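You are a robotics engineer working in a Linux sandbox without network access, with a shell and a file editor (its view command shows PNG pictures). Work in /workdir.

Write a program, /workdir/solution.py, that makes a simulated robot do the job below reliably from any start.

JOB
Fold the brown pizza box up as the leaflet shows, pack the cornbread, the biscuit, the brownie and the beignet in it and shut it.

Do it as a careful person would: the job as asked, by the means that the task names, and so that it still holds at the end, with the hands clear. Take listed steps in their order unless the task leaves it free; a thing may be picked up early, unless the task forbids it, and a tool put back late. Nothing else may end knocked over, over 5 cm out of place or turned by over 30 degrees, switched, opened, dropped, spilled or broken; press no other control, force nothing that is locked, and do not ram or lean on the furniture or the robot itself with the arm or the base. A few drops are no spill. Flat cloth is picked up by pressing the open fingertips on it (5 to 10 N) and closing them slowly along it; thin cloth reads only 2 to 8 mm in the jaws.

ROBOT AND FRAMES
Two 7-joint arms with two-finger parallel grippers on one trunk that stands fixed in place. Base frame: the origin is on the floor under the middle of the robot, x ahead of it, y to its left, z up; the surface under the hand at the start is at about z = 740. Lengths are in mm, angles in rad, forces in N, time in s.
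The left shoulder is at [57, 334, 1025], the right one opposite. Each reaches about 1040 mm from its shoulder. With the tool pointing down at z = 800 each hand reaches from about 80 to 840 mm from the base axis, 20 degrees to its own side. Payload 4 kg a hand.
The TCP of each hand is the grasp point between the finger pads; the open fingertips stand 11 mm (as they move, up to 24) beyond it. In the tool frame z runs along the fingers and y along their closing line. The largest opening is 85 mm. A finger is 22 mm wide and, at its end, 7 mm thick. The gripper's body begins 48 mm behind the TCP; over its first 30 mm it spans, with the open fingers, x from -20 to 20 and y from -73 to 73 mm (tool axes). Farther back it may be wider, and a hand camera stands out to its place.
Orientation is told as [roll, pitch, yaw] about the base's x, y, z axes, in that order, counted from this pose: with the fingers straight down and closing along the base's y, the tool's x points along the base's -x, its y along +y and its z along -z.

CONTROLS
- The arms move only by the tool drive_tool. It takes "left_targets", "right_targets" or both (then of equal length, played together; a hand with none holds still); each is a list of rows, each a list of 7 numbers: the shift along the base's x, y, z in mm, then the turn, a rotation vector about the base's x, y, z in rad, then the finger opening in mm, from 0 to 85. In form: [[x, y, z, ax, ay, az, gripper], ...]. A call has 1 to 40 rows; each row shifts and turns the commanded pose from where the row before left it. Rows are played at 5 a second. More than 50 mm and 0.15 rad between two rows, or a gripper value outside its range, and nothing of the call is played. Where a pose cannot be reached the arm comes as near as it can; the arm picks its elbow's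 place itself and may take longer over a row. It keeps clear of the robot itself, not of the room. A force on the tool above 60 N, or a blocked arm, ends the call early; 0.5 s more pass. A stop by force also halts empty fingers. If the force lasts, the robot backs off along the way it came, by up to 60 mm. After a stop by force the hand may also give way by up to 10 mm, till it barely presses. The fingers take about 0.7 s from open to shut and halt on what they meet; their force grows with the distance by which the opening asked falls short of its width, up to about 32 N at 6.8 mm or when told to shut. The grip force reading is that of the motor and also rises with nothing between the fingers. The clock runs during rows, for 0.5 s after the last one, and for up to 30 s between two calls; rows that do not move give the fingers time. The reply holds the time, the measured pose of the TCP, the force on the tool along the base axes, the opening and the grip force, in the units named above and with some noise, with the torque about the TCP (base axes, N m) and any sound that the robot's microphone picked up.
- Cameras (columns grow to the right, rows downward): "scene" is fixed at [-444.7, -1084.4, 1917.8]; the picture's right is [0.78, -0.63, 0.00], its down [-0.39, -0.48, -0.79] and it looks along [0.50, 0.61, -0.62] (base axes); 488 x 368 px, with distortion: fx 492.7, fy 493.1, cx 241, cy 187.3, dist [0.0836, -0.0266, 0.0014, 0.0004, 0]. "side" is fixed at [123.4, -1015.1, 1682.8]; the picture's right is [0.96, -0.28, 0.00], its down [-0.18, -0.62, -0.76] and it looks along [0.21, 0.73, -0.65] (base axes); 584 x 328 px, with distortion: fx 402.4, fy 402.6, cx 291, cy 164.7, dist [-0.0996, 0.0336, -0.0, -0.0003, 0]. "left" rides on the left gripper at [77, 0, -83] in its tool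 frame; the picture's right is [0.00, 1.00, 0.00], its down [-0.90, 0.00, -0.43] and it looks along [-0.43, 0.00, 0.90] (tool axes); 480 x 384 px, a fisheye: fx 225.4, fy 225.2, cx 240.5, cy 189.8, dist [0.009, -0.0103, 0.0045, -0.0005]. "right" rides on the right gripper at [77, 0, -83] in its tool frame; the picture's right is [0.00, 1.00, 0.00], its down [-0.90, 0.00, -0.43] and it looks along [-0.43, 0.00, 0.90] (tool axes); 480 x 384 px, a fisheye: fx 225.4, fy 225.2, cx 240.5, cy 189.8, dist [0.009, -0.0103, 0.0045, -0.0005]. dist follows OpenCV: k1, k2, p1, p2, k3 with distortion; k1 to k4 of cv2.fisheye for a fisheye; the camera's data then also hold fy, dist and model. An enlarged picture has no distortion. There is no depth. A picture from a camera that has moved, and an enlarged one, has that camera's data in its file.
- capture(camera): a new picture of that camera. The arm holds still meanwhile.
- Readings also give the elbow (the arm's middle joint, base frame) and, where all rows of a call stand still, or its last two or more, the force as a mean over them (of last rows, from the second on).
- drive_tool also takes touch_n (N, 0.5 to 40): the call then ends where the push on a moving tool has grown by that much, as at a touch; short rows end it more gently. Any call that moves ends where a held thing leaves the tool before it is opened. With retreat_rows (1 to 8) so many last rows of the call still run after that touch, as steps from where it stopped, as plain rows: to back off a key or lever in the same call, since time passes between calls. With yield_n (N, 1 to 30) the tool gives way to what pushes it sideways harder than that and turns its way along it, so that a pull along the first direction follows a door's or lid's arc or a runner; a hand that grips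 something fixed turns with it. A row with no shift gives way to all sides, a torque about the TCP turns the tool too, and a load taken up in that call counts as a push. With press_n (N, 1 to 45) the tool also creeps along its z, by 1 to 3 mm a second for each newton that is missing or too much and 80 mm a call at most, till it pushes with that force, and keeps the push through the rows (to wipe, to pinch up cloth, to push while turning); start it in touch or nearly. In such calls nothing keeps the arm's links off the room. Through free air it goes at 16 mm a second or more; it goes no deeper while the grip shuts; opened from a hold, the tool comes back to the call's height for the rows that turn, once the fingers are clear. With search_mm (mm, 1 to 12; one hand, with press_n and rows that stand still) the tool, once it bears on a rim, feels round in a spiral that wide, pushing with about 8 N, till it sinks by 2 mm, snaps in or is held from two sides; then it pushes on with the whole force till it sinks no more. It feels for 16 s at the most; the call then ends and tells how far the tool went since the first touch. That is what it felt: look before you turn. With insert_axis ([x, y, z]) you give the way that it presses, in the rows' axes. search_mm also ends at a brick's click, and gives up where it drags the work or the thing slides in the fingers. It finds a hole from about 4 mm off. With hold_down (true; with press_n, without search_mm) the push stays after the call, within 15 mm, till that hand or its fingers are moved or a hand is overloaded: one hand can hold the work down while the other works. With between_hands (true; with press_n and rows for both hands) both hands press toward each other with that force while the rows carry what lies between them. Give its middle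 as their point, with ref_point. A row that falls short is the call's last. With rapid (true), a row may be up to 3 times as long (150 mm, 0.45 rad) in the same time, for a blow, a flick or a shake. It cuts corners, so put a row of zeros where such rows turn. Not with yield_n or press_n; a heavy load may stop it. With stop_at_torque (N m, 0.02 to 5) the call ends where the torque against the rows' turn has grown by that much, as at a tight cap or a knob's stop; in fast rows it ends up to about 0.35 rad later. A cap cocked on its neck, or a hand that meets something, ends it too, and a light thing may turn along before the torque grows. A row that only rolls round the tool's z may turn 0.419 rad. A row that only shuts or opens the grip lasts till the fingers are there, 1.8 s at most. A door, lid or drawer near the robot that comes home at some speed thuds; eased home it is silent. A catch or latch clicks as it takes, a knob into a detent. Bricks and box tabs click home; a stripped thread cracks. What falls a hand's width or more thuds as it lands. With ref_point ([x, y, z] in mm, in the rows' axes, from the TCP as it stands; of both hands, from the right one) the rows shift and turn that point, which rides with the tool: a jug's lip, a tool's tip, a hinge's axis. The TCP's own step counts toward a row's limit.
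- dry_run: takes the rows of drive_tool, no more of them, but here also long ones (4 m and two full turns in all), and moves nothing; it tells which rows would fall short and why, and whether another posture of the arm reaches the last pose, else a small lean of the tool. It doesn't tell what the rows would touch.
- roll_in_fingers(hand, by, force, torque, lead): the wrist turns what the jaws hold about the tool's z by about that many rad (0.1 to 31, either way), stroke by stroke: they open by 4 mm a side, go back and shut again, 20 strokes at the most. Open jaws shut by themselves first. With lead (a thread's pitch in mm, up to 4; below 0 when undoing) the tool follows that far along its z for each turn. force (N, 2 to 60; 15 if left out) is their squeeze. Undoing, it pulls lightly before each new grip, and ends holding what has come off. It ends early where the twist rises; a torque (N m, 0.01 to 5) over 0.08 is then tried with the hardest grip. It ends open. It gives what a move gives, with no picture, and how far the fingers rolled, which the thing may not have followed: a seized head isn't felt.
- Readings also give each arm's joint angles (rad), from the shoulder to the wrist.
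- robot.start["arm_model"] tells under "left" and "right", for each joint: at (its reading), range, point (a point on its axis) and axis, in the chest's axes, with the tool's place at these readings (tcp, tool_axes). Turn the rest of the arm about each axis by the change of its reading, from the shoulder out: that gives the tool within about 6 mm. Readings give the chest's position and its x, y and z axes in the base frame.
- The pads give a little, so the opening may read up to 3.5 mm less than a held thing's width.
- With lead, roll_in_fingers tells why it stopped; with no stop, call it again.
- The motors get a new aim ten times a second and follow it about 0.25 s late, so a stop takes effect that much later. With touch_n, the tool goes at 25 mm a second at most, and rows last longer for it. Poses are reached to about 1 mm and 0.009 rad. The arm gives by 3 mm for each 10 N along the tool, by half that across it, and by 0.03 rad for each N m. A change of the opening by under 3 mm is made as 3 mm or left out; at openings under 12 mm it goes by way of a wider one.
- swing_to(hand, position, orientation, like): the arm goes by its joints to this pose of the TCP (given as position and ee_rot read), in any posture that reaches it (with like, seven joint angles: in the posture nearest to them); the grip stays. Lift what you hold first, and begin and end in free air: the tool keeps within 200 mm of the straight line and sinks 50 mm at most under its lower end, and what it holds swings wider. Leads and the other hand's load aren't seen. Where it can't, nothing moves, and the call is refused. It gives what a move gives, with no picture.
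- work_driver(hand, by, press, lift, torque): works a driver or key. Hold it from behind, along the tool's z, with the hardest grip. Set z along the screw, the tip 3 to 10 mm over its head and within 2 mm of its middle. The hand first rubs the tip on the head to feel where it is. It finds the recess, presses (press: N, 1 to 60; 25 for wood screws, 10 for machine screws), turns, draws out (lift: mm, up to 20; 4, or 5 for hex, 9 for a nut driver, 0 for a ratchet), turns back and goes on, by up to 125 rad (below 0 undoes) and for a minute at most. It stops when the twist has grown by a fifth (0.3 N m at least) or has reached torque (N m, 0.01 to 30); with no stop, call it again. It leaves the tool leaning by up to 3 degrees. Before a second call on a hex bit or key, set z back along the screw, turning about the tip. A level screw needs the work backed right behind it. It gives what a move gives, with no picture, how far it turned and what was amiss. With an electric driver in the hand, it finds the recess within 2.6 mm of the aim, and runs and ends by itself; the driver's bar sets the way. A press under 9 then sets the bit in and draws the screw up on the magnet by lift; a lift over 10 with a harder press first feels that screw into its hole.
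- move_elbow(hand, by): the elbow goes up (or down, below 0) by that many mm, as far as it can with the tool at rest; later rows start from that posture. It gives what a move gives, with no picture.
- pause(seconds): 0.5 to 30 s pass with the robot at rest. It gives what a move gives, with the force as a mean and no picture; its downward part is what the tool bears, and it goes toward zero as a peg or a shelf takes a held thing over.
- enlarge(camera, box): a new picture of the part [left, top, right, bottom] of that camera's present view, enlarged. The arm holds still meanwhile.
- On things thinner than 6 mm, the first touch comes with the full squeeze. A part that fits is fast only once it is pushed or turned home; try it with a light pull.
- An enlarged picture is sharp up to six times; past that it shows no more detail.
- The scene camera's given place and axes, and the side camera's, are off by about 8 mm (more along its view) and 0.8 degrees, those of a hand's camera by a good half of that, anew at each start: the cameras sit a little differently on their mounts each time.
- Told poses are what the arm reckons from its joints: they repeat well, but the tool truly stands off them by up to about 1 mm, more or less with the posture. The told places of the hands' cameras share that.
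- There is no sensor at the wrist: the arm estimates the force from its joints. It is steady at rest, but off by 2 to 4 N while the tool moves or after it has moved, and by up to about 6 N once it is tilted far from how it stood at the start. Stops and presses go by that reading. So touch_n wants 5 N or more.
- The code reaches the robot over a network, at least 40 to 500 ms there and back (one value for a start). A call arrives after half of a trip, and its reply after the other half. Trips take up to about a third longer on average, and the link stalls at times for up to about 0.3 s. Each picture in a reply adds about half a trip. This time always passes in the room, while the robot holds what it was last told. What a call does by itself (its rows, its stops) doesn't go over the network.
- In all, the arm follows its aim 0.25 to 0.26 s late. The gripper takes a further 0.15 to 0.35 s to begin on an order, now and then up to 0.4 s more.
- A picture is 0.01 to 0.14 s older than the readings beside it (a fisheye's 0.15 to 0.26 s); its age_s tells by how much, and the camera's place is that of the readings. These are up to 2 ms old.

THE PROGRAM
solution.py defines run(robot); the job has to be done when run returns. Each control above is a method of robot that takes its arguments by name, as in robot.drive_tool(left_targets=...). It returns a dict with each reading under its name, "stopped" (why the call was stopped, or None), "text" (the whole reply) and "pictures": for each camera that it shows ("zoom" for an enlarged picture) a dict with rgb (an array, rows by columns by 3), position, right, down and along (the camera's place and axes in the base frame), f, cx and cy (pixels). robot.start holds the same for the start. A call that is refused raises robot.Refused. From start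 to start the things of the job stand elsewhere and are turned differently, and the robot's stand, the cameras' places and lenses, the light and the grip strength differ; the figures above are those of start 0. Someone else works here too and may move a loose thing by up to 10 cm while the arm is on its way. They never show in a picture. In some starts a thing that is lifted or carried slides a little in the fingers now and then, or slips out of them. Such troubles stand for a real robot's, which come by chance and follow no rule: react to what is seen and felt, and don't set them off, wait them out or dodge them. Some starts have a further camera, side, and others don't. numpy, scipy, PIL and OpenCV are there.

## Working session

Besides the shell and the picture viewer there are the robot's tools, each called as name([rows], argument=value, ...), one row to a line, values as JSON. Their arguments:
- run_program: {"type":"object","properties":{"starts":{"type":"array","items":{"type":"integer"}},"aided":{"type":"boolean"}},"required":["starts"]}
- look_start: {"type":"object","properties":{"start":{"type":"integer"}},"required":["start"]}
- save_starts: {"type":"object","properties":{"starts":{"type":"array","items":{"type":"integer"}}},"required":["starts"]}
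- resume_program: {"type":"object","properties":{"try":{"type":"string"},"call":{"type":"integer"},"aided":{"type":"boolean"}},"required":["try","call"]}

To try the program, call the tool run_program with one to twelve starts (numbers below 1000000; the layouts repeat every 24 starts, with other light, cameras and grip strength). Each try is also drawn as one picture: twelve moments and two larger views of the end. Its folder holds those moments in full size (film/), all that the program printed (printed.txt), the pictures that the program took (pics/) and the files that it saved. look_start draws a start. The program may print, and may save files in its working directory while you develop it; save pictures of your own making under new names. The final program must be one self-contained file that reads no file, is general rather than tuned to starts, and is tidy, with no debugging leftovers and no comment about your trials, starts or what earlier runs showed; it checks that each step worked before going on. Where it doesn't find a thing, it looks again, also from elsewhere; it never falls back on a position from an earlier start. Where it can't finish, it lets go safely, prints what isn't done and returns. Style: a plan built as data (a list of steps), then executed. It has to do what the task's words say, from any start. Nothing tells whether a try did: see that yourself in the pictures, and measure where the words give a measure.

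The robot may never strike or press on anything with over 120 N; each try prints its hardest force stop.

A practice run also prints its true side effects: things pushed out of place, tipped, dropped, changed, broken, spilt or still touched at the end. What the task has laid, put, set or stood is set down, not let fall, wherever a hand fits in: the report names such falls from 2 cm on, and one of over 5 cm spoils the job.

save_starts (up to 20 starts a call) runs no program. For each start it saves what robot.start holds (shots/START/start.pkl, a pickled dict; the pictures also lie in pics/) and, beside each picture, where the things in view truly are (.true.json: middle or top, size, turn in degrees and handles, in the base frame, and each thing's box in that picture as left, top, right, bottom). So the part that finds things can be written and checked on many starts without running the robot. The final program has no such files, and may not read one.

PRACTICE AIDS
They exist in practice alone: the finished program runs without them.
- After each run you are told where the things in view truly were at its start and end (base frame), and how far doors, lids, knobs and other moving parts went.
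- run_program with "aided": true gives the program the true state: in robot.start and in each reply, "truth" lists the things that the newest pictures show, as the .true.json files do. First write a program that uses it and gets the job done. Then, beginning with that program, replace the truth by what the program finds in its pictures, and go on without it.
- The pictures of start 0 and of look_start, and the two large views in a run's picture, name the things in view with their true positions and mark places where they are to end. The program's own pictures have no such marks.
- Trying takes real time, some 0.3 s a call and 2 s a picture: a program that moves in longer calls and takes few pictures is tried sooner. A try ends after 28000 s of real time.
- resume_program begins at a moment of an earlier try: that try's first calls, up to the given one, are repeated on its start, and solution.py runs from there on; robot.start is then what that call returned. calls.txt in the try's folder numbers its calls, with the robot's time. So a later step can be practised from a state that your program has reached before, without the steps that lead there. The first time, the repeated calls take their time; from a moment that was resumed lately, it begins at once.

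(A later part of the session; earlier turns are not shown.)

run_program(starts=[134,135,136,137,138,139,140,141,142,143,144,145], aided=false)

```text
start 134: the program ran to its end; ended at 847 s after 520 calls; force stops 0; side effects: none; picture: runs/069_start134/film.png
truly, at the start (base frame, mm): brown pizza box middle [450.0, -93.0, 741.0], turned -154.0 degrees; cornbread middle [399.0, 171.0, 764.0], turned 90.0 degrees; brown pizza box inside top [451.0, -94.0, 743.0], turned -154.0 degrees; biscuit middle [405.0, 256.0, 765.0], turned 86.0 degrees; brownie middle [314.0, 177.0, 762.0], turned 83.0 degrees; beignet middle [320.0, 262.0, 764.0], turned 93.0 degrees; box leaflet middle [580.0, 333.0, 873.0], turned -94.0 degrees; brown pizza box front wall middle [398.0, 14.0, 741.0], turned to -0.0 degrees (shut 90.0, open 0.0); brown pizza box right front ear middle [296.0, -37.0, 742.0], turned to -0.0 degrees (shut 90.0, open 0.0); brown pizza box wall top middle [384.0, 42.0, 741.0], turned to -0.0 degrees (shut 90.0, open 0.0); brown pizza box right side middle [348.0, -143.0, 741.0], turned to -0.0 degrees (shut 90.0, open 0.0); brown pizza box inner wall middle [371.0, 69.0, 741.0], turned to 0.0 degrees (shut 90.0, open 0.0); blue serving board middle [360.0, 217.0, 745.0], turned 86.0 degrees; brown pizza box left front ear middle [501.0, 63.0, 741.0], turned to 0.0 degrees (shut 90.0, open 0.0); brown pizza box left side middle [553.0, -42.0, 741.0], turned to 0.0 degrees (shut 90.0, open 0.0); brown pizza box back wall middle [503.0, -200.0, 741.0], turned to -0.0 degrees (shut 90.0, open 0.0)
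truly, at the end (base frame, mm): brown pizza box middle [422.0, -56.0, 741.0], turned 179.0 degrees; cornbread middle [460.0, -95.0, 757.0], turned 89.0 degrees; brown pizza box inside top [422.0, -58.0, 743.0], turned 179.0 degrees; biscuit middle [388.0, -95.0, 758.0], turned 113.0 degrees; brownie middle [461.0, -18.0, 755.0], turned 89.0 degrees; beignet middle [388.0, -22.0, 757.0], turned 179.0 degrees; brown pizza box lid middle [422.0, -63.0, 794.0], turned to 94.0 degrees (shut 90.0, open 0.0); brown pizza box wall top middle [423.0, 32.0, 797.0], turned to 84.4 degrees (shut 90.0, open 0.0); brown pizza box inner wall middle [423.0, 28.0, 770.0], turned to 94.8 degrees (shut 90.0, open 0.0); brown pizza box lid flap middle [423.0, 24.0, 768.0], turned to 85.9 degrees (shut 90.0, open 0.0); brown pizza box front wall middle [424.0, 36.0, 769.0], turned to 89.5 degrees (shut 90.0, open 0.0); brown pizza box right lid wing middle [342.0, -60.0, 772.0], turned to 95.7 degrees (shut 90.0, open 0.0); brown pizza box left lid wing middle [503.0, -62.0, 772.0], turned to 94.2 degrees (shut 90.0, open 0.0); brown pizza box right side middle [336.0, -55.0, 769.0], turned to 89.6 degrees (shut 90.0, open 0.0); brown pizza box left side middle [509.0, -57.0, 769.0], turned to 89.6 degrees (shut 90.0, open 0.0); brown pizza box right front ear middle [366.0, 33.0, 769.0], turned to 89.6 degrees (shut 90.0, open 0.0)
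truly, parts that move: brown pizza box front wall turns from 90 (shut) to 0 (open) degrees: -0 at the start, -0.1 to 90.9 on the way, 89.5 at the end; brown pizza box right front ear turns from 90 (shut) to 0 (open) degrees: -0 at the start, -23.1 to 136.4 on the way, 89.6 at the end; brown pizza box wall top turns from 90 (shut) to 0 (open) degrees: -0 at the start, -0 to 94.5 on the way, 84.4 at the end; brown pizza box right side turns from 90 (shut) to 0 (open) degrees: -0 at the start, -0 to 144.6 on the way, 89.6 at the end; brown pizza box inner wall turns from 90 (shut) to 0 (open) degrees: 0 at the start, 0 to 121.3 on the way, 94.8 at the end; brown pizza box left front ear turns from 90 (shut) to 0 (open) degrees: 0 at the start, -15.9 to 138.4 on the way, 89.6 at the end; brown pizza box left side turns from 90 (shut) to 0 (open) degrees: 0 at the start, 0 to 142 on the way, 89.6 at the end; brown pizza box back wall turns from 90 (shut) to 0 (open) degrees: -0 at the start, -1.1 to 90.4 on the way, 87.8 at the end
pack the brownie: the fingers do not feel the brownie
pack the brownie: the fingers do not feel the brownie
The box is folded, packed and shut.

start 135: the program ran to its end; ended at 890 s after 525 calls; force stops 0; side effects: none; picture: runs/069_start135/film.png
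truly, at the start (base frame, mm): brown pizza box middle [353.0, -334.0, 741.0], turned -175.0 degrees; cornbread middle [350.0, 34.0, 764.0], turned 79.0 degrees; brown pizza box inside top [354.0, -336.0, 743.0], turned -175.0 degrees; biscuit middle [373.0, 116.0, 765.0], turned 75.0 degrees; brownie middle [268.0, 57.0, 762.0], turned 72.0 degrees; beignet middle [291.0, 139.0, 764.0], turned 82.0 degrees; box leaflet middle [539.0, 135.0, 873.0], turned -90.0 degrees; brown pizza box left front ear middle [457.0, -208.0, 741.0], turned to -0.0 degrees (shut 90.0, open 0.0); brown pizza box left side middle [467.0, -325.0, 741.0], turned to -0.0 degrees (shut 90.0, open 0.0); brown pizza box front wall middle [343.0, -216.0, 741.0], turned to -0.0 degrees (shut 90.0, open 0.0); blue serving board middle [321.0, 86.0, 745.0], turned 75.0 degrees; brown pizza box wall top middle [341.0, -185.0, 741.0], turned to -0.0 degrees (shut 90.0, open 0.0); brown pizza box inner wall middle [338.0, -154.0, 741.0], turned to -0.0 degrees (shut 90.0, open 0.0); brown pizza box left back ear middle [477.0, -442.0, 741.0], turned to 0.0 degrees (shut 90.0, open 0.0); brown pizza box back wall middle [363.0, -453.0, 741.0], turned to -0.0 degrees (shut 90.0, open 0.0); brown pizza box right front ear middle [230.0, -227.0, 741.0], turned to -0.0 degrees (shut 90.0, open 0.0)
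truly, at the end (base frame, mm): brown pizza box middle [371.0, -185.0, 741.0], turned 179.0 degrees; cornbread middle [407.0, -226.0, 757.0], turned -180.0 degrees; brown pizza box inside top [371.0, -186.0, 743.0], turned 179.0 degrees; biscuit middle [334.0, -225.0, 758.0], turned 101.0 degrees; brownie middle [408.0, -147.0, 755.0], turned 88.0 degrees; beignet middle [336.0, -148.0, 757.0], turned 89.0 degrees; brown pizza box lid middle [371.0, -192.0, 794.0], turned to 93.9 degrees (shut 90.0, open 0.0); brown pizza box wall top middle [373.0, -96.0, 797.0], turned to 82.1 degrees (shut 90.0, open 0.0); brown pizza box inner wall middle [373.0, -100.0, 770.0], turned to 97.1 degrees (shut 90.0, open 0.0); brown pizza box lid flap middle [372.0, -105.0, 768.0], turned to 85.9 degrees (shut 90.0, open 0.0); brown pizza box front wall middle [373.0, -93.0, 769.0], turned to 89.5 degrees (shut 90.0, open 0.0); brown pizza box right lid wing middle [290.0, -187.0, 772.0], turned to 92.9 degrees (shut 90.0, open 0.0); brown pizza box left lid wing middle [451.0, -191.0, 772.0], turned to 93.6 degrees (shut 90.0, open 0.0); brown pizza box right side middle [284.0, -183.0, 769.0], turned to 89.6 degrees (shut 90.0, open 0.0); brown pizza box right front ear middle [315.0, -95.0, 769.0], turned to 89.6 degrees (shut 90.0, open 0.0); brown pizza box left side middle [458.0, -186.0, 769.0], turned to 89.6 degrees (shut 90.0, open 0.0)
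truly, parts that move: brown pizza box left front ear turns from 90 (shut) to 0 (open) degrees: -0 at the start, -18.1 to 137.1 on the way, 89.6 at the end; brown pizza box left side turns from 90 (shut) to 0 (open) degrees: -0 at the start, -0 to 142.8 on the way, 89.6 at the end; brown pizza box front wall turns from 90 (shut) to 0 (open) degrees: -0 at the start, -0.1 to 90.6 on the way, 89.5 at the end; brown pizza box wall top turns from 90 (shut) to 0 (open) degrees: -0 at the start, -0 to 94.5 on the way, 82.1 at the end; brown pizza box inner wall turns from 90 (shut) to 0 (open) degrees: -0 at the start, -0 to 122.2 on the way, 97.1 at the end; brown pizza box left back ear turns from 90 (shut) to 0 (open) degrees: 0 at the start, -18.1 to 137.5 on the way, 89.6 at the end; brown pizza box back wall turns from 90 (shut) to 0 (open) degrees: -0 at the start, -1.1 to 90.4 on the way, 87.8 at the end; brown pizza box right front ear turns from 90 (shut) to 0 (open) degrees: -0 at the start, -19.2 to 137 on the way, 89.6 at the end
pack the cornbread: the fingers do not feel the cornbread
The box is folded, packed and shut.

start 136: the program ran to its end; ended at 819 s after 514 calls; force stops 0; side effects: none; picture: runs/069_start136/film.png
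truly, at the start (base frame, mm): brown pizza box middle [403.0, -256.0, 741.0], turned 174.0 degrees; cornbread middle [378.0, 295.0, 764.0], turned -175.0 degrees; brown pizza box inside top [403.0, -257.0, 743.0], turned 174.0 degrees; biscuit middle [293.0, 294.0, 765.0], turned -179.0 degrees; brownie middle [379.0, 210.0, 762.0], turned 178.0 degrees; beignet middle [294.0, 209.0, 764.0], turned -172.0 degrees; brown pizza box inner wall middle [423.0, -76.0, 741.0], turned to -0.0 degrees (shut 90.0, open 0.0); brown pizza box wall top middle [420.0, -106.0, 741.0], turned to -0.0 degrees (shut 90.0, open 0.0); brown pizza box front wall middle [417.0, -137.0, 741.0], turned to -0.0 degrees (shut 90.0, open 0.0); brown pizza box left front ear middle [530.0, -152.0, 741.0], turned to -0.0 degrees (shut 90.0, open 0.0); box leaflet middle [539.0, 235.0, 873.0], turned -90.0 degrees; brown pizza box right front ear middle [303.0, -126.0, 741.0], turned to -0.0 degrees (shut 90.0, open 0.0); brown pizza box left side middle [516.0, -268.0, 741.0], turned to -0.0 degrees (shut 90.0, open 0.0); brown pizza box right side middle [290.0, -243.0, 741.0], turned to -0.0 degrees (shut 90.0, open 0.0); blue serving board middle [336.0, 252.0, 745.0], turned -179.0 degrees; brown pizza box back wall middle [390.0, -374.0, 741.0], turned to -0.0 degrees (shut 90.0, open 0.0)
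truly, at the end (base frame, mm): brown pizza box middle [376.0, -90.0, 741.0], turned 178.0 degrees; cornbread middle [412.0, -129.0, 757.0], turned -180.0 degrees; brown pizza box inside top [376.0, -92.0, 743.0], turned 178.0 degrees; biscuit middle [340.0, -130.0, 758.0], turned -113.0 degrees; brownie middle [413.0, -55.0, 755.0], turned 178.0 degrees; beignet middle [341.0, -55.0, 757.0], turned -91.0 degrees; brown pizza box lid middle [376.0, -95.0, 794.0], turned to 91.7 degrees (shut 90.0, open 0.0); brown pizza box wall top middle [378.0, -2.0, 797.0], turned to 80.6 degrees (shut 90.0, open 0.0); brown pizza box inner wall middle [378.0, -6.0, 770.0], turned to 98.5 degrees (shut 90.0, open 0.0); brown pizza box lid flap middle [378.0, -9.0, 769.0], turned to 88.5 degrees (shut 90.0, open 0.0); brown pizza box front wall middle [378.0, 2.0, 769.0], turned to 89.6 degrees (shut 90.0, open 0.0); brown pizza box right lid wing middle [296.0, -90.0, 772.0], turned to 95.3 degrees (shut 90.0, open 0.0); brown pizza box left lid wing middle [456.0, -95.0, 772.0], turned to 94.1 degrees (shut 90.0, open 0.0); brown pizza box right side middle [289.0, -88.0, 769.0], turned to 89.4 degrees (shut 90.0, open 0.0); brown pizza box left side middle [463.0, -93.0, 769.0], turned to 89.4 degrees (shut 90.0, open 0.0); brown pizza box right front ear middle [321.0, 0.0, 769.0], turned to 89.6 degrees (shut 90.0, open 0.0)
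truly, parts that move: brown pizza box inner wall turns from 90 (shut) to 0 (open) degrees: -0 at the start, -0 to 120.6 on the way, 98.5 at the end; brown pizza box wall top turns from 90 (shut) to 0 (open) degrees: -0 at the start, -0.1 to 94.4 on the way, 80.6 at the end; brown pizza box front wall turns from 90 (shut) to 0 (open) degrees: -0 at the start, -0.1 to 91 on the way, 89.6 at the end; brown pizza box left front ear turns from 90 (shut) to 0 (open) degrees: -0 at the start, -18.7 to 136.2 on the way, 89.6 at the end; brown pizza box right front ear turns from 90 (shut) to 0 (open) degrees: -0 at the start, -20.6 to 138.1 on the way, 89.6 at the end; brown pizza box left side turns from 90 (shut) to 0 (open) degrees: -0 at the start, -0 to 143 on the way, 89.4 at the end; brown pizza box right side turns from 90 (shut) to 0 (open) degrees: -0 at the start, -0 to 143.7 on the way, 89.4 at the end; brown pizza box back wall turns from 90 (shut) to 0 (open) degrees: -0 at the start, -0.7 to 90.4 on the way, 89.9 at the end
pack the brownie: the fingers do not feel the brownie
The box is folded, packed and shut.

start 137: the program ran to its end; ended at 870 s after 514 calls; force stops 0; side effects: none; picture: runs/069_start137/film.png
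truly, at the start (base frame, mm): brown pizza box middle [509.0, -154.0, 741.0], turned 161.0 degrees; cornbread middle [466.0, 164.0, 764.0], turned 94.0 degrees; brown pizza box inside top [508.0, -156.0, 743.0], turned 161.0 degrees; biscuit middle [466.0, 249.0, 765.0], turned 90.0 degrees; brownie middle [381.0, 164.0, 762.0], turned 87.0 degrees; beignet middle [381.0, 249.0, 764.0], turned 97.0 degrees; box leaflet middle [632.0, 291.0, 873.0], turned -87.0 degrees; brown pizza box back wall middle [469.0, -266.0, 741.0], turned to -0.0 degrees (shut 90.0, open 0.0); blue serving board middle [424.0, 207.0, 745.0], turned 90.0 degrees; brown pizza box left side middle [617.0, -192.0, 741.0], turned to -0.0 degrees (shut 90.0, open 0.0); brown pizza box right side middle [401.0, -116.0, 741.0], turned to -0.0 degrees (shut 90.0, open 0.0); brown pizza box left back ear middle [578.0, -303.0, 741.0], turned to 0.0 degrees (shut 90.0, open 0.0); brown pizza box front wall middle [549.0, -41.0, 741.0], turned to -0.0 degrees (shut 90.0, open 0.0); brown pizza box right back ear middle [362.0, -227.0, 741.0], turned to 0.0 degrees (shut 90.0, open 0.0); brown pizza box left front ear middle [656.0, -81.0, 741.0], turned to -0.0 degrees (shut 90.0, open 0.0); brown pizza box wall top middle [559.0, -12.0, 741.0], turned to -0.0 degrees (shut 90.0, open 0.0)
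truly, at the end (base frame, mm): brown pizza box middle [472.0, -59.0, 741.0], turned 178.0 degrees; cornbread middle [508.0, -98.0, 757.0], turned 91.0 degrees; brown pizza box inside top [472.0, -61.0, 743.0], turned 178.0 degrees; biscuit middle [436.0, -97.0, 758.0], turned 130.0 degrees; brownie middle [511.0, -23.0, 755.0], turned 178.0 degrees; beignet middle [438.0, -23.0, 757.0], turned 88.0 degrees; brown pizza box lid middle [472.0, -67.0, 794.0], turned to 93.9 degrees (shut 90.0, open 0.0); brown pizza box wall top middle [475.0, 29.0, 797.0], turned to 81.0 degrees (shut 90.0, open 0.0); brown pizza box inner wall middle [475.0, 25.0, 770.0], turned to 98.1 degrees (shut 90.0, open 0.0); brown pizza box lid flap middle [475.0, 21.0, 768.0], turned to 86.0 degrees (shut 90.0, open 0.0); brown pizza box front wall middle [475.0, 32.0, 769.0], turned to 89.6 degrees (shut 90.0, open 0.0); brown pizza box left lid wing middle [552.0, -66.0, 772.0], turned to 94.8 degrees (shut 90.0, open 0.0); brown pizza box right lid wing middle [392.0, -61.0, 772.0], turned to 94.6 degrees (shut 90.0, open 0.0); brown pizza box left side middle [559.0, -62.0, 769.0], turned to 89.6 degrees (shut 90.0, open 0.0); brown pizza box right side middle [386.0, -57.0, 769.0], turned to 89.6 degrees (shut 90.0, open 0.0); brown pizza box left front ear middle [532.0, 27.0, 769.0], turned to 89.6 degrees (shut 90.0, open 0.0)
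truly, parts that move: brown pizza box back wall turns from 90 (shut) to 0 (open) degrees: -0 at the start, -0.9 to 90.4 on the way, 87.8 at the end; brown pizza box left side turns from 90 (shut) to 0 (open) degrees: -0 at the start, -0 to 142.4 on the way, 89.6 at the end; brown pizza box right side turns from 90 (shut) to 0 (open) degrees: -0 at the start, -0 to 144.6 on the way, 89.6 at the end; brown pizza box left back ear turns from 90 (shut) to 0 (open) degrees: 0 at the start, -17.1 to 133.6 on the way, 89.5 at the end; brown pizza box front wall turns from 90 (shut) to 0 (open) degrees: -0 at the start, -0.1 to 90.9 on the way, 89.6 at the end; brown pizza box right back ear turns from 90 (shut) to 0 (open) degrees: 0 at the start, -23 to 137.6 on the way, 89.5 at the end; brown pizza box left front ear turns from 90 (shut) to 0 (open) degrees: -0 at the start, -17.1 to 136.2 on the way, 89.6 at the end; brown pizza box wall top turns from 90 (shut) to 0 (open) degrees: -0 at the start, -0 to 94.2 on the way, 81 at the end
pack the biscuit: the biscuit has been moved
pack the brownie: the fingers do not feel the brownie
The box is folded, packed and shut.

start 138: the program ran to its end; ended at 949 s after 513 calls; force stops 0; side effects: none; picture: runs/069_start138/film.png
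truly, at the start (base frame, mm): brown pizza box middle [471.0, -170.0, 741.0], turned 157.0 degrees; cornbread middle [328.0, 187.0, 764.0], turned -78.0 degrees; brown pizza box inside top [470.0, -172.0, 743.0], turned 157.0 degrees; biscuit middle [341.0, 102.0, 765.0], turned -82.0 degrees; brownie middle [413.0, 199.0, 762.0], turned -85.0 degrees; beignet middle [425.0, 115.0, 764.0], turned -75.0 degrees; box leaflet middle [588.0, 288.0, 873.0], turned -92.0 degrees; brown pizza box left side middle [576.0, -214.0, 741.0], turned to -0.0 degrees (shut 90.0, open 0.0); brown pizza box front wall middle [517.0, -60.0, 741.0], turned to -0.0 degrees (shut 90.0, open 0.0); brown pizza box back wall middle [425.0, -280.0, 741.0], turned to -0.0 degrees (shut 90.0, open 0.0); brown pizza box left front ear middle [622.0, -106.0, 741.0], turned to -0.0 degrees (shut 90.0, open 0.0); brown pizza box left back ear middle [530.0, -323.0, 741.0], turned to 0.0 degrees (shut 90.0, open 0.0); brown pizza box wall top middle [529.0, -32.0, 741.0], turned to -0.0 degrees (shut 90.0, open 0.0); brown pizza box right side middle [366.0, -126.0, 741.0], turned to -0.0 degrees (shut 90.0, open 0.0); brown pizza box inner wall middle [541.0, -4.0, 741.0], turned to -0.0 degrees (shut 90.0, open 0.0); blue serving board middle [377.0, 151.0, 745.0], turned -82.0 degrees
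truly, at the end (base frame, mm): brown pizza box middle [421.0, -56.0, 741.0], turned 179.0 degrees; cornbread middle [458.0, -93.0, 757.0], turned -90.0 degrees; brown pizza box inside top [421.0, -58.0, 743.0], turned 179.0 degrees; biscuit middle [386.0, -94.0, 758.0], turned -55.0 degrees; brownie middle [458.0, -19.0, 755.0], turned -1.0 degrees; beignet middle [388.0, -21.0, 757.0], turned -91.0 degrees; brown pizza box lid middle [421.0, -63.0, 794.0], turned to 93.8 degrees (shut 90.0, open 0.0); brown pizza box wall top middle [422.0, 32.0, 797.0], turned to 84.9 degrees (shut 90.0, open 0.0); brown pizza box lid flap middle [422.0, 24.0, 769.0], turned to 86.0 degrees (shut 90.0, open 0.0); brown pizza box inner wall middle [422.0, 29.0, 770.0], turned to 94.3 degrees (shut 90.0, open 0.0); brown pizza box front wall middle [422.0, 36.0, 769.0], turned to 89.5 degrees (shut 90.0, open 0.0); brown pizza box left lid wing middle [501.0, -62.0, 772.0], turned to 94.6 degrees (shut 90.0, open 0.0); brown pizza box right lid wing middle [341.0, -59.0, 772.0], turned to 94.9 degrees (shut 90.0, open 0.0); brown pizza box left side middle [508.0, -57.0, 769.0], turned to 89.5 degrees (shut 90.0, open 0.0); brown pizza box left front ear middle [480.0, 31.0, 769.0], turned to 89.6 degrees (shut 90.0, open 0.0); brown pizza box right front ear middle [365.0, 33.0, 769.0], turned to 89.6 degrees (shut 90.0, open 0.0)
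truly, parts that move: brown pizza box left side turns from 90 (shut) to 0 (open) degrees: -0 at the start, -0 to 143.3 on the way, 89.5 at the end; brown pizza box front wall turns from 90 (shut) to 0 (open) degrees: -0 at the start, -0.1 to 90.8 on the way, 89.5 at the end; brown pizza box back wall turns from 90 (shut) to 0 (open) degrees: -0 at the start, -0.7 to 90.5 on the way, 87.8 at the end; brown pizza box left front ear turns from 90 (shut) to 0 (open) degrees: -0 at the start, -19.5 to 135.6 on the way, 89.6 at the end; brown pizza box left back ear turns from 90 (shut) to 0 (open) degrees: 0 at the start, -19.4 to 137.5 on the way, 89.5 at the end; brown pizza box wall top turns from 90 (shut) to 0 (open) degrees: -0 at the start, -0.1 to 94.5 on the way, 84.9 at the end; brown pizza box right side turns from 90 (shut) to 0 (open) degrees: -0 at the start, -0 to 144.2 on the way, 89.5 at the end; brown pizza box inner wall turns from 90 (shut) to 0 (open) degrees: -0 at the start, -0 to 122.8 on the way, 94.3 at the end
pack the brownie: the fingers do not feel the brownie
The box is folded, packed and shut.

start 139: the program ran to its end; ended at 855 s after 491 calls; force stops 0; side effects: none; picture: runs/069_start139/film.png
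truly, at the start (base frame, mm): brown pizza box middle [455.0, -216.0, 741.0], turned 177.0 degrees; cornbread middle [335.0, 167.0, 764.0], turned -82.0 degrees; brown pizza box inside top [455.0, -218.0, 743.0], turned 177.0 degrees; biscuit middle [341.0, 82.0, 765.0], turned -86.0 degrees; brownie middle [420.0, 173.0, 762.0], turned -89.0 degrees; beignet middle [426.0, 88.0, 764.0], turned -79.0 degrees; box leaflet middle [587.0, 237.0, 873.0], turned -91.0 degrees; brown pizza box left side middle [569.0, -222.0, 741.0], turned to -0.0 degrees (shut 90.0, open 0.0); brown pizza box front wall middle [461.0, -97.0, 741.0], turned to -0.0 degrees (shut 90.0, open 0.0); brown pizza box left front ear middle [575.0, -105.0, 741.0], turned to -0.0 degrees (shut 90.0, open 0.0); brown pizza box back wall middle [448.0, -335.0, 741.0], turned to -0.0 degrees (shut 90.0, open 0.0); brown pizza box left back ear middle [562.0, -340.0, 741.0], turned to 0.0 degrees (shut 90.0, open 0.0); blue serving board middle [380.0, 127.0, 745.0], turned -86.0 degrees; brown pizza box wall top middle [463.0, -66.0, 741.0], turned to -0.0 degrees (shut 90.0, open 0.0); brown pizza box right side middle [341.0, -210.0, 741.0], turned to -0.0 degrees (shut 90.0, open 0.0); brown pizza box inner wall middle [465.0, -36.0, 741.0], turned to -0.0 degrees (shut 90.0, open 0.0)
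truly, at the end (base frame, mm): brown pizza box middle [423.0, -88.0, 741.0], turned 180.0 degrees; cornbread middle [459.0, -127.0, 757.0], turned -2.0 degrees; biscuit middle [387.0, -126.0, 758.0], turned -57.0 degrees; brownie middle [459.0, -55.0, 755.0], turned -91.0 degrees; beignet middle [388.0, -53.0, 757.0], turned -90.0 degrees; brown pizza box lid middle [423.0, -95.0, 794.0], turned to 93.8 degrees (shut 90.0, open 0.0); brown pizza box wall top middle [424.0, 0.0, 797.0], turned to 81.5 degrees (shut 90.0, open 0.0); brown pizza box inner wall middle [424.0, -3.0, 770.0], turned to 97.7 degrees (shut 90.0, open 0.0); brown pizza box lid flap middle [424.0, -8.0, 768.0], turned to 86.0 degrees (shut 90.0, open 0.0); brown pizza box front wall middle [424.0, 4.0, 769.0], turned to 89.6 degrees (shut 90.0, open 0.0); brown pizza box right lid wing middle [343.0, -92.0, 772.0], turned to 95.5 degrees (shut 90.0, open 0.0); brown pizza box left lid wing middle [504.0, -93.0, 772.0], turned to 93.7 degrees (shut 90.0, open 0.0); brown pizza box right side middle [336.0, -87.0, 769.0], turned to 89.6 degrees (shut 90.0, open 0.0); brown pizza box left side middle [510.0, -89.0, 769.0], turned to 89.6 degrees (shut 90.0, open 0.0); brown pizza box left front ear middle [481.0, 0.0, 769.0], turned to 89.6 degrees (shut 90.0, open 0.0); brown pizza box back wall middle [422.0, -181.0, 769.0], turned to 87.8 degrees (shut 90.0, open 0.0)
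truly, parts that move: brown pizza box left side turns from 90 (shut) to 0 (open) degrees: -0 at the start, -0 to 141.6 on the way, 89.6 at the end; brown pizza box front wall turns from 90 (shut) to 0 (open) degrees: -0 at the start, -0.1 to 91.3 on the way, 89.6 at the end; brown pizza box left front ear turns from 90 (shut) to 0 (open) degrees: -0 at the start, -14.2 to 137.6 on the way, 89.6 at the end; brown pizza box back wall turns from 90 (shut) to 0 (open) degrees: -0 at the start, -1.3 to 90.5 on the way, 87.8 at the end; brown pizza box left back ear turns from 90 (shut) to 0 (open) degrees: 0 at the start, -14.2 to 136.1 on the way, 89.5 at the end; brown pizza box wall top turns from 90 (shut) to 0 (open) degrees: -0 at the start, -0 to 94.6 on the way, 81.5 at the end; brown pizza box right side turns from 90 (shut) to 0 (open) degrees: -0 at the start, -0 to 143.5 on the way, 89.6 at the end; brown pizza box inner wall turns from 90 (shut) to 0 (open) degrees: -0 at the start, -0 to 121.6 on the way, 97.7 at the end
pack the cornbread: the fingers do not feel the cornbread
The box is folded, packed and shut.

start 140: the program ran to its end; ended at 829 s after 489 calls; force stops 0; side effects: none; picture: runs/069_start140/film.png
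truly, at the start (base frame, mm): brown pizza box middle [418.0, -133.0, 741.0], turned -173.0 degrees; cornbread middle [337.0, 265.0, 764.0], turned -85.0 degrees; brown pizza box inside top [418.0, -135.0, 743.0], turned -173.0 degrees; biscuit middle [339.0, 180.0, 765.0], turned -89.0 degrees; brownie middle [422.0, 267.0, 762.0], turned -92.0 degrees; beignet middle [424.0, 182.0, 764.0], turned -82.0 degrees; box leaflet middle [593.0, 334.0, 873.0], turned -90.0 degrees; brown pizza box left side middle [532.0, -120.0, 741.0], turned to -0.0 degrees (shut 90.0, open 0.0); brown pizza box front wall middle [404.0, -15.0, 741.0], turned to -0.0 degrees (shut 90.0, open 0.0); blue serving board middle [381.0, 223.0, 745.0], turned -89.0 degrees; brown pizza box left front ear middle [518.0, -3.0, 741.0], turned to -0.0 degrees (shut 90.0, open 0.0); brown pizza box wall top middle [401.0, 16.0, 741.0], turned to -0.0 degrees (shut 90.0, open 0.0); brown pizza box inner wall middle [397.0, 46.0, 741.0], turned to -0.0 degrees (shut 90.0, open 0.0); brown pizza box right side middle [305.0, -147.0, 741.0], turned to -0.0 degrees (shut 90.0, open 0.0); brown pizza box back wall middle [432.0, -252.0, 741.0], turned to -0.0 degrees (shut 90.0, open 0.0); brown pizza box left back ear middle [545.0, -237.0, 741.0], turned to 0.0 degrees (shut 90.0, open 0.0)
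truly, at the end (base frame, mm): brown pizza box middle [420.0, -56.0, 741.0], turned 179.0 degrees; cornbread middle [455.0, -94.0, 757.0], turned -88.0 degrees; biscuit middle [384.0, -95.0, 758.0], turned -59.0 degrees; brownie middle [457.0, -22.0, 755.0], turned -91.0 degrees; beignet middle [384.0, -19.0, 757.0], turned -92.0 degrees; brown pizza box lid middle [420.0, -63.0, 794.0], turned to 93.9 degrees (shut 90.0, open 0.0); brown pizza box wall top middle [422.0, 33.0, 797.0], turned to 82.5 degrees (shut 90.0, open 0.0); brown pizza box inner wall middle [421.0, 29.0, 770.0], turned to 96.7 degrees (shut 90.0, open 0.0); brown pizza box lid flap middle [421.0, 24.0, 768.0], turned to 85.9 degrees (shut 90.0, open 0.0); brown pizza box front wall middle [422.0, 36.0, 769.0], turned to 89.5 degrees (shut 90.0, open 0.0); brown pizza box right lid wing middle [340.0, -59.0, 772.0], turned to 94.8 degrees (shut 90.0, open 0.0); brown pizza box left lid wing middle [500.0, -61.0, 772.0], turned to 94.8 degrees (shut 90.0, open 0.0); brown pizza box right side middle [333.0, -54.0, 769.0], turned to 89.6 degrees (shut 90.0, open 0.0); brown pizza box right front ear middle [364.0, 34.0, 769.0], turned to 89.6 degrees (shut 90.0, open 0.0); brown pizza box left side middle [507.0, -57.0, 769.0], turned to 89.6 degrees (shut 90.0, open 0.0); brown pizza box left front ear middle [479.0, 32.0, 769.0], turned to 89.6 degrees (shut 90.0, open 0.0)
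truly, parts that move: brown pizza box left side turns from 90 (shut) to 0 (open) degrees: -0 at the start, -0 to 143.4 on the way, 89.6 at the end; brown pizza box front wall turns from 90 (shut) to 0 (open) degrees: -0 at the start, -0.1 to 91.1 on the way, 89.5 at the end; brown pizza box left front ear turns from 90 (shut) to 0 (open) degrees: -0 at the start, -19.7 to 135.7 on the way, 89.6 at the end; brown pizza box wall top turns from 90 (shut) to 0 (open) degrees: -0 at the start, -0 to 92 on the way, 82.5 at the end; brown pizza box inner wall turns from 90 (shut) to 0 (open) degrees: -0 at the start, -0 to 121.6 on the way, 96.7 at the end; brown pizza box right side turns from 90 (shut) to 0 (open) degrees: -0 at the start, -0 to 143.3 on the way, 89.6 at the end; brown pizza box back wall turns from 90 (shut) to 0 (open) degrees: -0 at the start, -0.8 to 90.4 on the way, 87.8 at the end; brown pizza box left back ear turns from 90 (shut) to 0 (open) degrees: 0 at the start, -19.7 to 135.9 on the way, 89.6 at the end
pack the beignet: the fingers do not feel the beignet
The box is folded, packed and shut.

start 141: the program ran to its end; ended at 1062 s after 533 calls; force stops 0; side effects: none; picture: runs/069_start141/film.png
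truly, at the start (base frame, mm): brown pizza box middle [425.0, -194.0, 741.0], turned -151.0 degrees; cornbread middle [333.0, 211.0, 764.0], turned -81.0 degrees; brown pizza box inside top [426.0, -196.0, 743.0], turned -151.0 degrees; biscuit middle [340.0, 126.0, 765.0], turned -85.0 degrees; brownie middle [418.0, 218.0, 762.0], turned -88.0 degrees; beignet middle [425.0, 133.0, 764.0], turned -78.0 degrees; brown pizza box back wall middle [483.0, -298.0, 741.0], turned to -0.0 degrees (shut 90.0, open 0.0); brown pizza box left back ear middle [582.0, -241.0, 741.0], turned to 0.0 degrees (shut 90.0, open 0.0); brown pizza box left side middle [525.0, -139.0, 741.0], turned to -0.0 degrees (shut 90.0, open 0.0); box leaflet middle [589.0, 285.0, 873.0], turned -90.0 degrees; blue serving board middle [379.0, 172.0, 745.0], turned -85.0 degrees; brown pizza box right back ear middle [383.0, -352.0, 741.0], turned to 0.0 degrees (shut 90.0, open 0.0); brown pizza box right side middle [325.0, -250.0, 741.0], turned to -0.0 degrees (shut 90.0, open 0.0); brown pizza box lid middle [538.0, -398.0, 741.0], turned to 0.0 degrees (shut 90.0, open 0.0); brown pizza box front wall middle [367.0, -90.0, 741.0], turned to -0.0 degrees (shut 90.0, open 0.0); brown pizza box left lid wing middle [631.0, -350.0, 741.0], turned to 0.0 degrees (shut 90.0, open 0.0)
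truly, at the end (base frame, mm): brown pizza box middle [421.0, -55.0, 741.0], turned 179.0 degrees; cornbread middle [457.0, -92.0, 757.0], turned -91.0 degrees; brown pizza box inside top [421.0, -57.0, 743.0], turned 179.0 degrees; biscuit middle [384.0, -91.0, 758.0], turned -69.0 degrees; brownie middle [458.0, -20.0, 755.0], turned -90.0 degrees; beignet middle [387.0, -18.0, 757.0], turned -91.0 degrees; brown pizza box lid middle [421.0, -60.0, 794.0], turned to 91.9 degrees (shut 90.0, open 0.0); brown pizza box wall top middle [423.0, 33.0, 797.0], turned to 83.0 degrees (shut 90.0, open 0.0); brown pizza box inner wall middle [422.0, 30.0, 770.0], turned to 96.2 degrees (shut 90.0, open 0.0); brown pizza box lid flap middle [422.0, 26.0, 768.0], turned to 88.3 degrees (shut 90.0, open 0.0); brown pizza box front wall middle [423.0, 37.0, 769.0], turned to 89.5 degrees (shut 90.0, open 0.0); brown pizza box left lid wing middle [501.0, -59.0, 772.0], turned to 94.9 degrees (shut 90.0, open 0.0); brown pizza box right lid wing middle [341.0, -56.0, 772.0], turned to 95.7 degrees (shut 90.0, open 0.0); brown pizza box left front ear middle [480.0, 32.0, 769.0], turned to 89.6 degrees (shut 90.0, open 0.0); brown pizza box right front ear middle [365.0, 34.0, 769.0], turned to 89.6 degrees (shut 90.0, open 0.0); brown pizza box left side middle [508.0, -56.0, 769.0], turned to 89.4 degrees (shut 90.0, open 0.0)
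truly, parts that move: brown pizza box back wall turns from 90 (shut) to 0 (open) degrees: -0 at the start, -0.7 to 90.4 on the way, 89.8 at the end; brown pizza box left back ear turns from 90 (shut) to 0 (open) degrees: 0 at the start, -14.8 to 136.2 on the way, 89.6 at the end; brown pizza box left side turns from 90 (shut) to 0 (open) degrees: -0 at the start, -0 to 141.9 on the way, 89.4 at the end; brown pizza box right back ear turns from 90 (shut) to 0 (open) degrees: 0 at the start, -20.2 to 138.7 on the way, 89.6 at the end; brown pizza box right side turns from 90 (shut) to 0 (open) degrees: -0 at the start, -0 to 143.6 on the way, 89.4 at the end; brown pizza box lid turns from 90 (shut) to 0 (open) degrees: 0 at the start, -0.1 to 91.9 on the way, 91.9 at the end; brown pizza box front wall turns from 90 (shut) to 0 (open) degrees: -0 at the start, -0.1 to 91.4 on the way, 89.5 at the end; brown pizza box left lid wing turns from 90 (shut) to 0 (open) degrees: 0 at the start, 0 to 159.5 on the way, 94.9 at the end
pack the biscuit: the fingers do not feel the biscuit
The box is folded, packed and shut.

start 142: the program ran to its end; ended at 807 s after 501 calls; force stops 0; side effects: none; picture: runs/069_start142/film.png
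truly, at the start (base frame, mm): brown pizza box middle [432.0, -214.0, 741.0], turned 150.0 degrees; cornbread middle [321.0, 197.0, 764.0], turned -78.0 degrees; brown pizza box inside top [431.0, -215.0, 743.0], turned 150.0 degrees; biscuit middle [332.0, 113.0, 765.0], turned -82.0 degrees; brownie middle [405.0, 208.0, 762.0], turned -85.0 degrees; beignet middle [417.0, 124.0, 764.0], turned -75.0 degrees; box leaflet middle [588.0, 229.0, 873.0], turned -90.0 degrees; brown pizza box front wall middle [491.0, -111.0, 741.0], turned to -0.0 degrees (shut 90.0, open 0.0); blue serving board middle [369.0, 160.0, 745.0], turned -82.0 degrees; brown pizza box wall top middle [506.0, -84.0, 741.0], turned to -0.0 degrees (shut 90.0, open 0.0); brown pizza box right side middle [333.0, -157.0, 741.0], turned to 0.0 degrees (shut 90.0, open 0.0); brown pizza box right front ear middle [391.0, -55.0, 741.0], turned to -0.0 degrees (shut 90.0, open 0.0); brown pizza box inner wall middle [521.0, -57.0, 741.0], turned to -0.0 degrees (shut 90.0, open 0.0); brown pizza box left side middle [531.0, -271.0, 741.0], turned to -0.0 degrees (shut 90.0, open 0.0); brown pizza box left front ear middle [589.0, -169.0, 741.0], turned to -0.0 degrees (shut 90.0, open 0.0); brown pizza box back wall middle [372.0, -317.0, 741.0], turned to -0.0 degrees (shut 90.0, open 0.0)
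truly, at the end (base frame, mm): brown pizza box middle [422.0, -96.0, 741.0], turned 179.0 degrees; cornbread middle [459.0, -134.0, 757.0], turned -91.0 degrees; brown pizza box inside top [422.0, -98.0, 743.0], turned 179.0 degrees; biscuit middle [387.0, -134.0, 758.0], turned -69.0 degrees; brownie middle [459.0, -62.0, 755.0], turned -91.0 degrees; beignet middle [389.0, -60.0, 757.0], turned -92.0 degrees; brown pizza box lid middle [422.0, -103.0, 793.0], turned to 94.1 degrees (shut 90.0, open 0.0); brown pizza box wall top middle [423.0, -8.0, 797.0], turned to 82.7 degrees (shut 90.0, open 0.0); brown pizza box inner wall middle [423.0, -12.0, 770.0], turned to 96.5 degrees (shut 90.0, open 0.0); brown pizza box lid flap middle [423.0, -16.0, 767.0], turned to 85.7 degrees (shut 90.0, open 0.0); brown pizza box front wall middle [423.0, -5.0, 769.0], turned to 89.5 degrees (shut 90.0, open 0.0); brown pizza box left lid wing middle [502.0, -102.0, 771.0], turned to 94.5 degrees (shut 90.0, open 0.0); brown pizza box right lid wing middle [342.0, -100.0, 771.0], turned to 94.8 degrees (shut 90.0, open 0.0); brown pizza box left side middle [509.0, -97.0, 769.0], turned to 89.6 degrees (shut 90.0, open 0.0); brown pizza box left front ear middle [480.0, -9.0, 769.0], turned to 89.6 degrees (shut 90.0, open 0.0); brown pizza box right side middle [335.0, -95.0, 769.0], turned to 89.6 degrees (shut 90.0, open 0.0)
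truly, parts that move: brown pizza box front wall turns from 90 (shut) to 0 (open) degrees: -0 at the start, -0.1 to 90.9 on the way, 89.5 at the end; brown pizza box wall top turns from 90 (shut) to 0 (open) degrees: -0 at the start, -0 to 94.3 on the way, 82.7 at the end; brown pizza box right side turns from 90 (shut) to 0 (open) degrees: 0 at the start, 0 to 142.6 on the way, 89.6 at the end; brown pizza box right front ear turns from 90 (shut) to 0 (open) degrees: -0 at the start, -17.4 to 139.3 on the way, 89.6 at the end; brown pizza box inner wall turns from 90 (shut) to 0 (open) degrees: -0 at the start, -0 to 120.8 on the way, 96.5 at the end; brown pizza box left side turns from 90 (shut) to 0 (open) degrees: -0 at the start, -0 to 142.9 on the way, 89.6 at the end; brown pizza box left front ear turns from 90 (shut) to 0 (open) degrees: -0 at the start, -18.2 to 135.6 on the way, 89.6 at the end; brown pizza box back wall turns from 90 (shut) to 0 (open) degrees: -0 at the start, -0.5 to 90.4 on the way, 88 at the end
pack the biscuit: the fingers do not feel the biscuit
The box is folded, packed and shut.

start 143: the program ran to its end; ended at 1036 s after 514 calls; force stops 0; side effects: none; picture: runs/069_start143/film.png
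truly, at the start (base frame, mm): brown pizza box middle [411.0, -116.0, 741.0], turned -178.0 degrees; cornbread middle [354.0, 299.0, 764.0], turned -171.0 degrees; brown pizza box inside top [411.0, -117.0, 743.0], turned -178.0 degrees; biscuit middle [270.0, 291.0, 765.0], turned -175.0 degrees; brownie middle [362.0, 214.0, 762.0], turned -178.0 degrees; beignet middle [278.0, 206.0, 764.0], turned -168.0 degrees; box leaflet middle [542.0, 334.0, 873.0], turned -90.0 degrees; brown pizza box front wall middle [407.0, 4.0, 741.0], turned to -0.0 degrees (shut 90.0, open 0.0); brown pizza box wall top middle [406.0, 34.0, 741.0], turned to -0.0 degrees (shut 90.0, open 0.0); brown pizza box inner wall middle [405.0, 65.0, 741.0], turned to -0.0 degrees (shut 90.0, open 0.0); brown pizza box right front ear middle [293.0, -2.0, 741.0], turned to -0.0 degrees (shut 90.0, open 0.0); brown pizza box left front ear middle [521.0, 6.0, 741.0], turned to -0.0 degrees (shut 90.0, open 0.0); brown pizza box right side middle [297.0, -120.0, 741.0], turned to -0.0 degrees (shut 90.0, open 0.0); brown pizza box left side middle [525.0, -112.0, 741.0], turned to -0.0 degrees (shut 90.0, open 0.0); brown pizza box back wall middle [415.0, -235.0, 741.0], turned to -0.0 degrees (shut 90.0, open 0.0); blue serving board middle [316.0, 252.0, 745.0], turned -175.0 degrees
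truly, at the end (base frame, mm): brown pizza box middle [379.0, -57.0, 741.0], turned 179.0 degrees; cornbread middle [415.0, -95.0, 757.0], turned 178.0 degrees; brown pizza box inside top [379.0, -59.0, 743.0], turned 179.0 degrees; biscuit middle [344.0, -95.0, 758.0], turned -107.0 degrees; brownie middle [417.0, -19.0, 755.0], turned -91.0 degrees; beignet middle [345.0, -21.0, 757.0], turned -92.0 degrees; brown pizza box lid middle [379.0, -62.0, 794.0], turned to 91.9 degrees (shut 90.0, open 0.0); brown pizza box wall top middle [381.0, 32.0, 797.0], turned to 82.8 degrees (shut 90.0, open 0.0); brown pizza box inner wall middle [381.0, 28.0, 770.0], turned to 96.4 degrees (shut 90.0, open 0.0); brown pizza box lid flap middle [381.0, 24.0, 768.0], turned to 88.3 degrees (shut 90.0, open 0.0); brown pizza box front wall middle [381.0, 35.0, 769.0], turned to 89.5 degrees (shut 90.0, open 0.0); brown pizza box right lid wing middle [299.0, -58.0, 772.0], turned to 95.1 degrees (shut 90.0, open 0.0); brown pizza box left lid wing middle [460.0, -61.0, 772.0], turned to 94.4 degrees (shut 90.0, open 0.0); brown pizza box right side middle [293.0, -55.0, 769.0], turned to 89.4 degrees (shut 90.0, open 0.0); brown pizza box right front ear middle [324.0, 33.0, 769.0], turned to 89.6 degrees (shut 90.0, open 0.0); brown pizza box left side middle [466.0, -59.0, 769.0], turned to 89.4 degrees (shut 90.0, open 0.0)
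truly, parts that move: brown pizza box front wall turns from 90 (shut) to 0 (open) degrees: -0 at the start, -0.1 to 90.6 on the way, 89.5 at the end; brown pizza box wall top turns from 90 (shut) to 0 (open) degrees: -0 at the start, -0 to 93.5 on the way, 82.8 at the end; brown pizza box inner wall turns from 90 (shut) to 0 (open) degrees: -0 at the start, -0 to 123 on the way, 96.4 at the end; brown pizza box right front ear turns from 90 (shut) to 0 (open) degrees: -0 at the start, -21.8 to 137.8 on the way, 89.6 at the end; brown pizza box left front ear turns from 90 (shut) to 0 (open) degrees: -0 at the start, -21.3 to 136.2 on the way, 89.6 at the end; brown pizza box right side turns from 90 (shut) to 0 (open) degrees: -0 at the start, -0 to 144.2 on the way, 89.4 at the end; brown pizza box left side turns from 90 (shut) to 0 (open) degrees: -0 at the start, -0 to 144 on the way, 89.4 at the end; brown pizza box back wall turns from 90 (shut) to 0 (open) degrees: -0 at the start, -1.3 to 90.4 on the way, 89.8 at the end
pack the brownie: the fingers do not feel the brownie
The box is folded, packed and shut.

start 144: the program ran to its end; ended at 899 s after 491 calls; force stops 0; side effects: none; picture: runs/069_start144/film.png
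truly, at the start (base frame, mm): brown pizza box middle [518.0, -96.0, 741.0], turned 166.0 degrees; cornbread middle [377.0, 259.0, 764.0], turned -89.0 degrees; brown pizza box inside top [518.0, -97.0, 743.0], turned 166.0 degrees; biscuit middle [372.0, 175.0, 765.0], turned -93.0 degrees; brownie middle [462.0, 255.0, 762.0], turned -96.0 degrees; beignet middle [457.0, 170.0, 764.0], turned -86.0 degrees; box leaflet middle [636.0, 332.0, 873.0], turned -91.0 degrees; brown pizza box right side middle [408.0, -68.0, 741.0], turned to -0.0 degrees (shut 90.0, open 0.0); blue serving board middle [417.0, 215.0, 745.0], turned -93.0 degrees; brown pizza box right back ear middle [379.0, -182.0, 741.0], turned to 0.0 degrees (shut 90.0, open 0.0); brown pizza box back wall middle [489.0, -211.0, 741.0], turned to -0.0 degrees (shut 90.0, open 0.0); brown pizza box right front ear middle [436.0, 46.0, 741.0], turned to -0.0 degrees (shut 90.0, open 0.0); brown pizza box front wall middle [547.0, 20.0, 741.0], turned to -0.0 degrees (shut 90.0, open 0.0); brown pizza box left side middle [629.0, -124.0, 741.0], turned to -0.0 degrees (shut 90.0, open 0.0); brown pizza box wall top middle [555.0, 50.0, 741.0], turned to -0.0 degrees (shut 90.0, open 0.0); brown pizza box left back ear middle [600.0, -237.0, 741.0], turned to 0.0 degrees (shut 90.0, open 0.0)
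truly, at the end (base frame, mm): brown pizza box middle [478.0, -64.0, 741.0], turned 178.0 degrees; cornbread middle [516.0, -101.0, 757.0], turned -92.0 degrees; brown pizza box inside top [478.0, -66.0, 743.0], turned 178.0 degrees; biscuit middle [444.0, -100.0, 758.0], turned -72.0 degrees; brownie middle [519.0, -31.0, 755.0], turned -92.0 degrees; beignet middle [446.0, -25.0, 757.0], turned -92.0 degrees; brown pizza box lid middle [478.0, -69.0, 794.0], turned to 91.6 degrees (shut 90.0, open 0.0); brown pizza box wall top middle [481.0, 24.0, 797.0], turned to 80.5 degrees (shut 90.0, open 0.0); brown pizza box inner wall middle [481.0, 20.0, 770.0], turned to 98.6 degrees (shut 90.0, open 0.0); brown pizza box lid flap middle [480.0, 17.0, 769.0], turned to 88.6 degrees (shut 90.0, open 0.0); brown pizza box front wall middle [481.0, 28.0, 769.0], turned to 89.6 degrees (shut 90.0, open 0.0); brown pizza box left lid wing middle [559.0, -69.0, 772.0], turned to 93.3 degrees (shut 90.0, open 0.0); brown pizza box right lid wing middle [398.0, -64.0, 773.0], turned to 96.2 degrees (shut 90.0, open 0.0); brown pizza box left front ear middle [538.0, 22.0, 769.0], turned to 89.6 degrees (shut 90.0, open 0.0); brown pizza box left side middle [565.0, -67.0, 769.0], turned to 89.4 degrees (shut 90.0, open 0.0); brown pizza box right front ear middle [423.0, 26.0, 769.0], turned to 89.6 degrees (shut 90.0, open 0.0)
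truly, parts that move: brown pizza box right side turns from 90 (shut) to 0 (open) degrees: -0 at the start, -0 to 143.5 on the way, 88.7 at the end; brown pizza box right back ear turns from 90 (shut) to 0 (open) degrees: 0 at the start, -20 to 134.9 on the way, 89.6 at the end; brown pizza box back wall turns from 90 (shut) to 0 (open) degrees: -0 at the start, -1.2 to 90.4 on the way, 89.9 at the end; brown pizza box right front ear turns from 90 (shut) to 0 (open) degrees: -0 at the start, -20 to 137.7 on the way, 89.6 at the end; brown pizza box front wall turns from 90 (shut) to 0 (open) degrees: -0 at the start, -0.1 to 91.1 on the way, 89.6 at the end; brown pizza box left side turns from 90 (shut) to 0 (open) degrees: -0 at the start, -0 to 140.4 on the way, 89.4 at the end; brown pizza box wall top turns from 90 (shut) to 0 (open) degrees: -0 at the start, -0 to 94.7 on the way, 80.5 at the end; brown pizza box left back ear turns from 90 (shut) to 0 (open) degrees: 0 at the start, -11.9 to 135.9 on the way, 89.6 at the end
pack the biscuit: the fingers do not feel the biscuit
The box is folded, packed and shut.

start 145: the program ran to its end; ended at 886 s after 492 calls; force stops 0; side effects: none; picture: runs/069_start145/film.png
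truly, at the start (base frame, mm): brown pizza box middle [494.0, -295.0, 741.0], turned 151.0 degrees; cornbread middle [327.0, 97.0, 764.0], turned -77.0 degrees; brown pizza box inside top [493.0, -296.0, 743.0], turned 151.0 degrees; biscuit middle [340.0, 13.0, 765.0], turned -81.0 degrees; brownie middle [411.0, 110.0, 762.0], turned -84.0 degrees; beignet middle [424.0, 26.0, 764.0], turned -74.0 degrees; box leaflet middle [591.0, 148.0, 873.0], turned -91.0 degrees; blue serving board middle [376.0, 61.0, 745.0], turned -81.0 degrees; brown pizza box front wall middle [551.0, -190.0, 741.0], turned to -0.0 degrees (shut 90.0, open 0.0); brown pizza box right side middle [394.0, -239.0, 741.0], turned to -0.0 degrees (shut 90.0, open 0.0); brown pizza box wall top middle [566.0, -163.0, 741.0], turned to -0.0 degrees (shut 90.0, open 0.0); brown pizza box right front ear middle [451.0, -136.0, 741.0], turned to -0.0 degrees (shut 90.0, open 0.0); brown pizza box inner wall middle [581.0, -136.0, 741.0], turned to -0.0 degrees (shut 90.0, open 0.0); brown pizza box left side middle [593.0, -350.0, 741.0], turned to -0.0 degrees (shut 90.0, open 0.0); brown pizza box left front ear middle [650.0, -247.0, 741.0], turned to -0.0 degrees (shut 90.0, open 0.0); brown pizza box back wall middle [436.0, -399.0, 741.0], turned to -0.0 degrees (shut 90.0, open 0.0)
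truly, at the end (base frame, mm): brown pizza box middle [419.0, -175.0, 741.0], turned 179.0 degrees; cornbread middle [457.0, -212.0, 757.0], turned -93.0 degrees; brown pizza box inside top [419.0, -176.0, 743.0], turned 179.0 degrees; biscuit middle [386.0, -213.0, 758.0], turned -54.0 degrees; brownie middle [458.0, -137.0, 755.0], turned -91.0 degrees; beignet middle [386.0, -139.0, 757.0], turned -92.0 degrees; brown pizza box lid middle [419.0, -182.0, 794.0], turned to 93.8 degrees (shut 90.0, open 0.0); brown pizza box wall top middle [420.0, -86.0, 797.0], turned to 81.0 degrees (shut 90.0, open 0.0); brown pizza box inner wall middle [420.0, -90.0, 770.0], turned to 98.1 degrees (shut 90.0, open 0.0); brown pizza box lid flap middle [420.0, -94.0, 768.0], turned to 86.0 degrees (shut 90.0, open 0.0); brown pizza box front wall middle [420.0, -83.0, 769.0], turned to 89.6 degrees (shut 90.0, open 0.0); brown pizza box left lid wing middle [499.0, -180.0, 772.0], turned to 94.7 degrees (shut 90.0, open 0.0); brown pizza box right lid wing middle [339.0, -178.0, 772.0], turned to 95.0 degrees (shut 90.0, open 0.0); brown pizza box left side middle [506.0, -176.0, 769.0], turned to 89.6 degrees (shut 90.0, open 0.0); brown pizza box right side middle [332.0, -173.0, 769.0], turned to 89.6 degrees (shut 90.0, open 0.0); brown pizza box left front ear middle [478.0, -87.0, 769.0], turned to 89.6 degrees (shut 90.0, open 0.0)
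truly, parts that move: brown pizza box front wall turns from 90 (shut) to 0 (open) degrees: -0 at the start, -0.1 to 90.8 on the way, 89.6 at the end; brown pizza box right side turns from 90 (shut) to 0 (open) degrees: -0 at the start, -0 to 142.6 on the way, 89.6 at the end; brown pizza box wall top turns from 90 (shut) to 0 (open) degrees: -0 at the start, -0 to 94.4 on the way, 81 at the end; brown pizza box right front ear turns from 90 (shut) to 0 (open) degrees: -0 at the start, -17.6 to 136.8 on the way, 89.6 at the end; brown pizza box inner wall turns from 90 (shut) to 0 (open) degrees: -0 at the start, -0 to 123.2 on the way, 98.1 at the end; brown pizza box left side turns from 90 (shut) to 0 (open) degrees: -0 at the start, -0 to 142.9 on the way, 89.6 at the end; brown pizza box left front ear turns from 90 (shut) to 0 (open) degrees: -0 at the start, -18.4 to 137.7 on the way, 89.6 at the end; brown pizza box back wall turns from 90 (shut) to 0 (open) degrees: -0 at the start, -0.8 to 90.4 on the way, 87.8 at the end
The box is folded, packed and shut.
```

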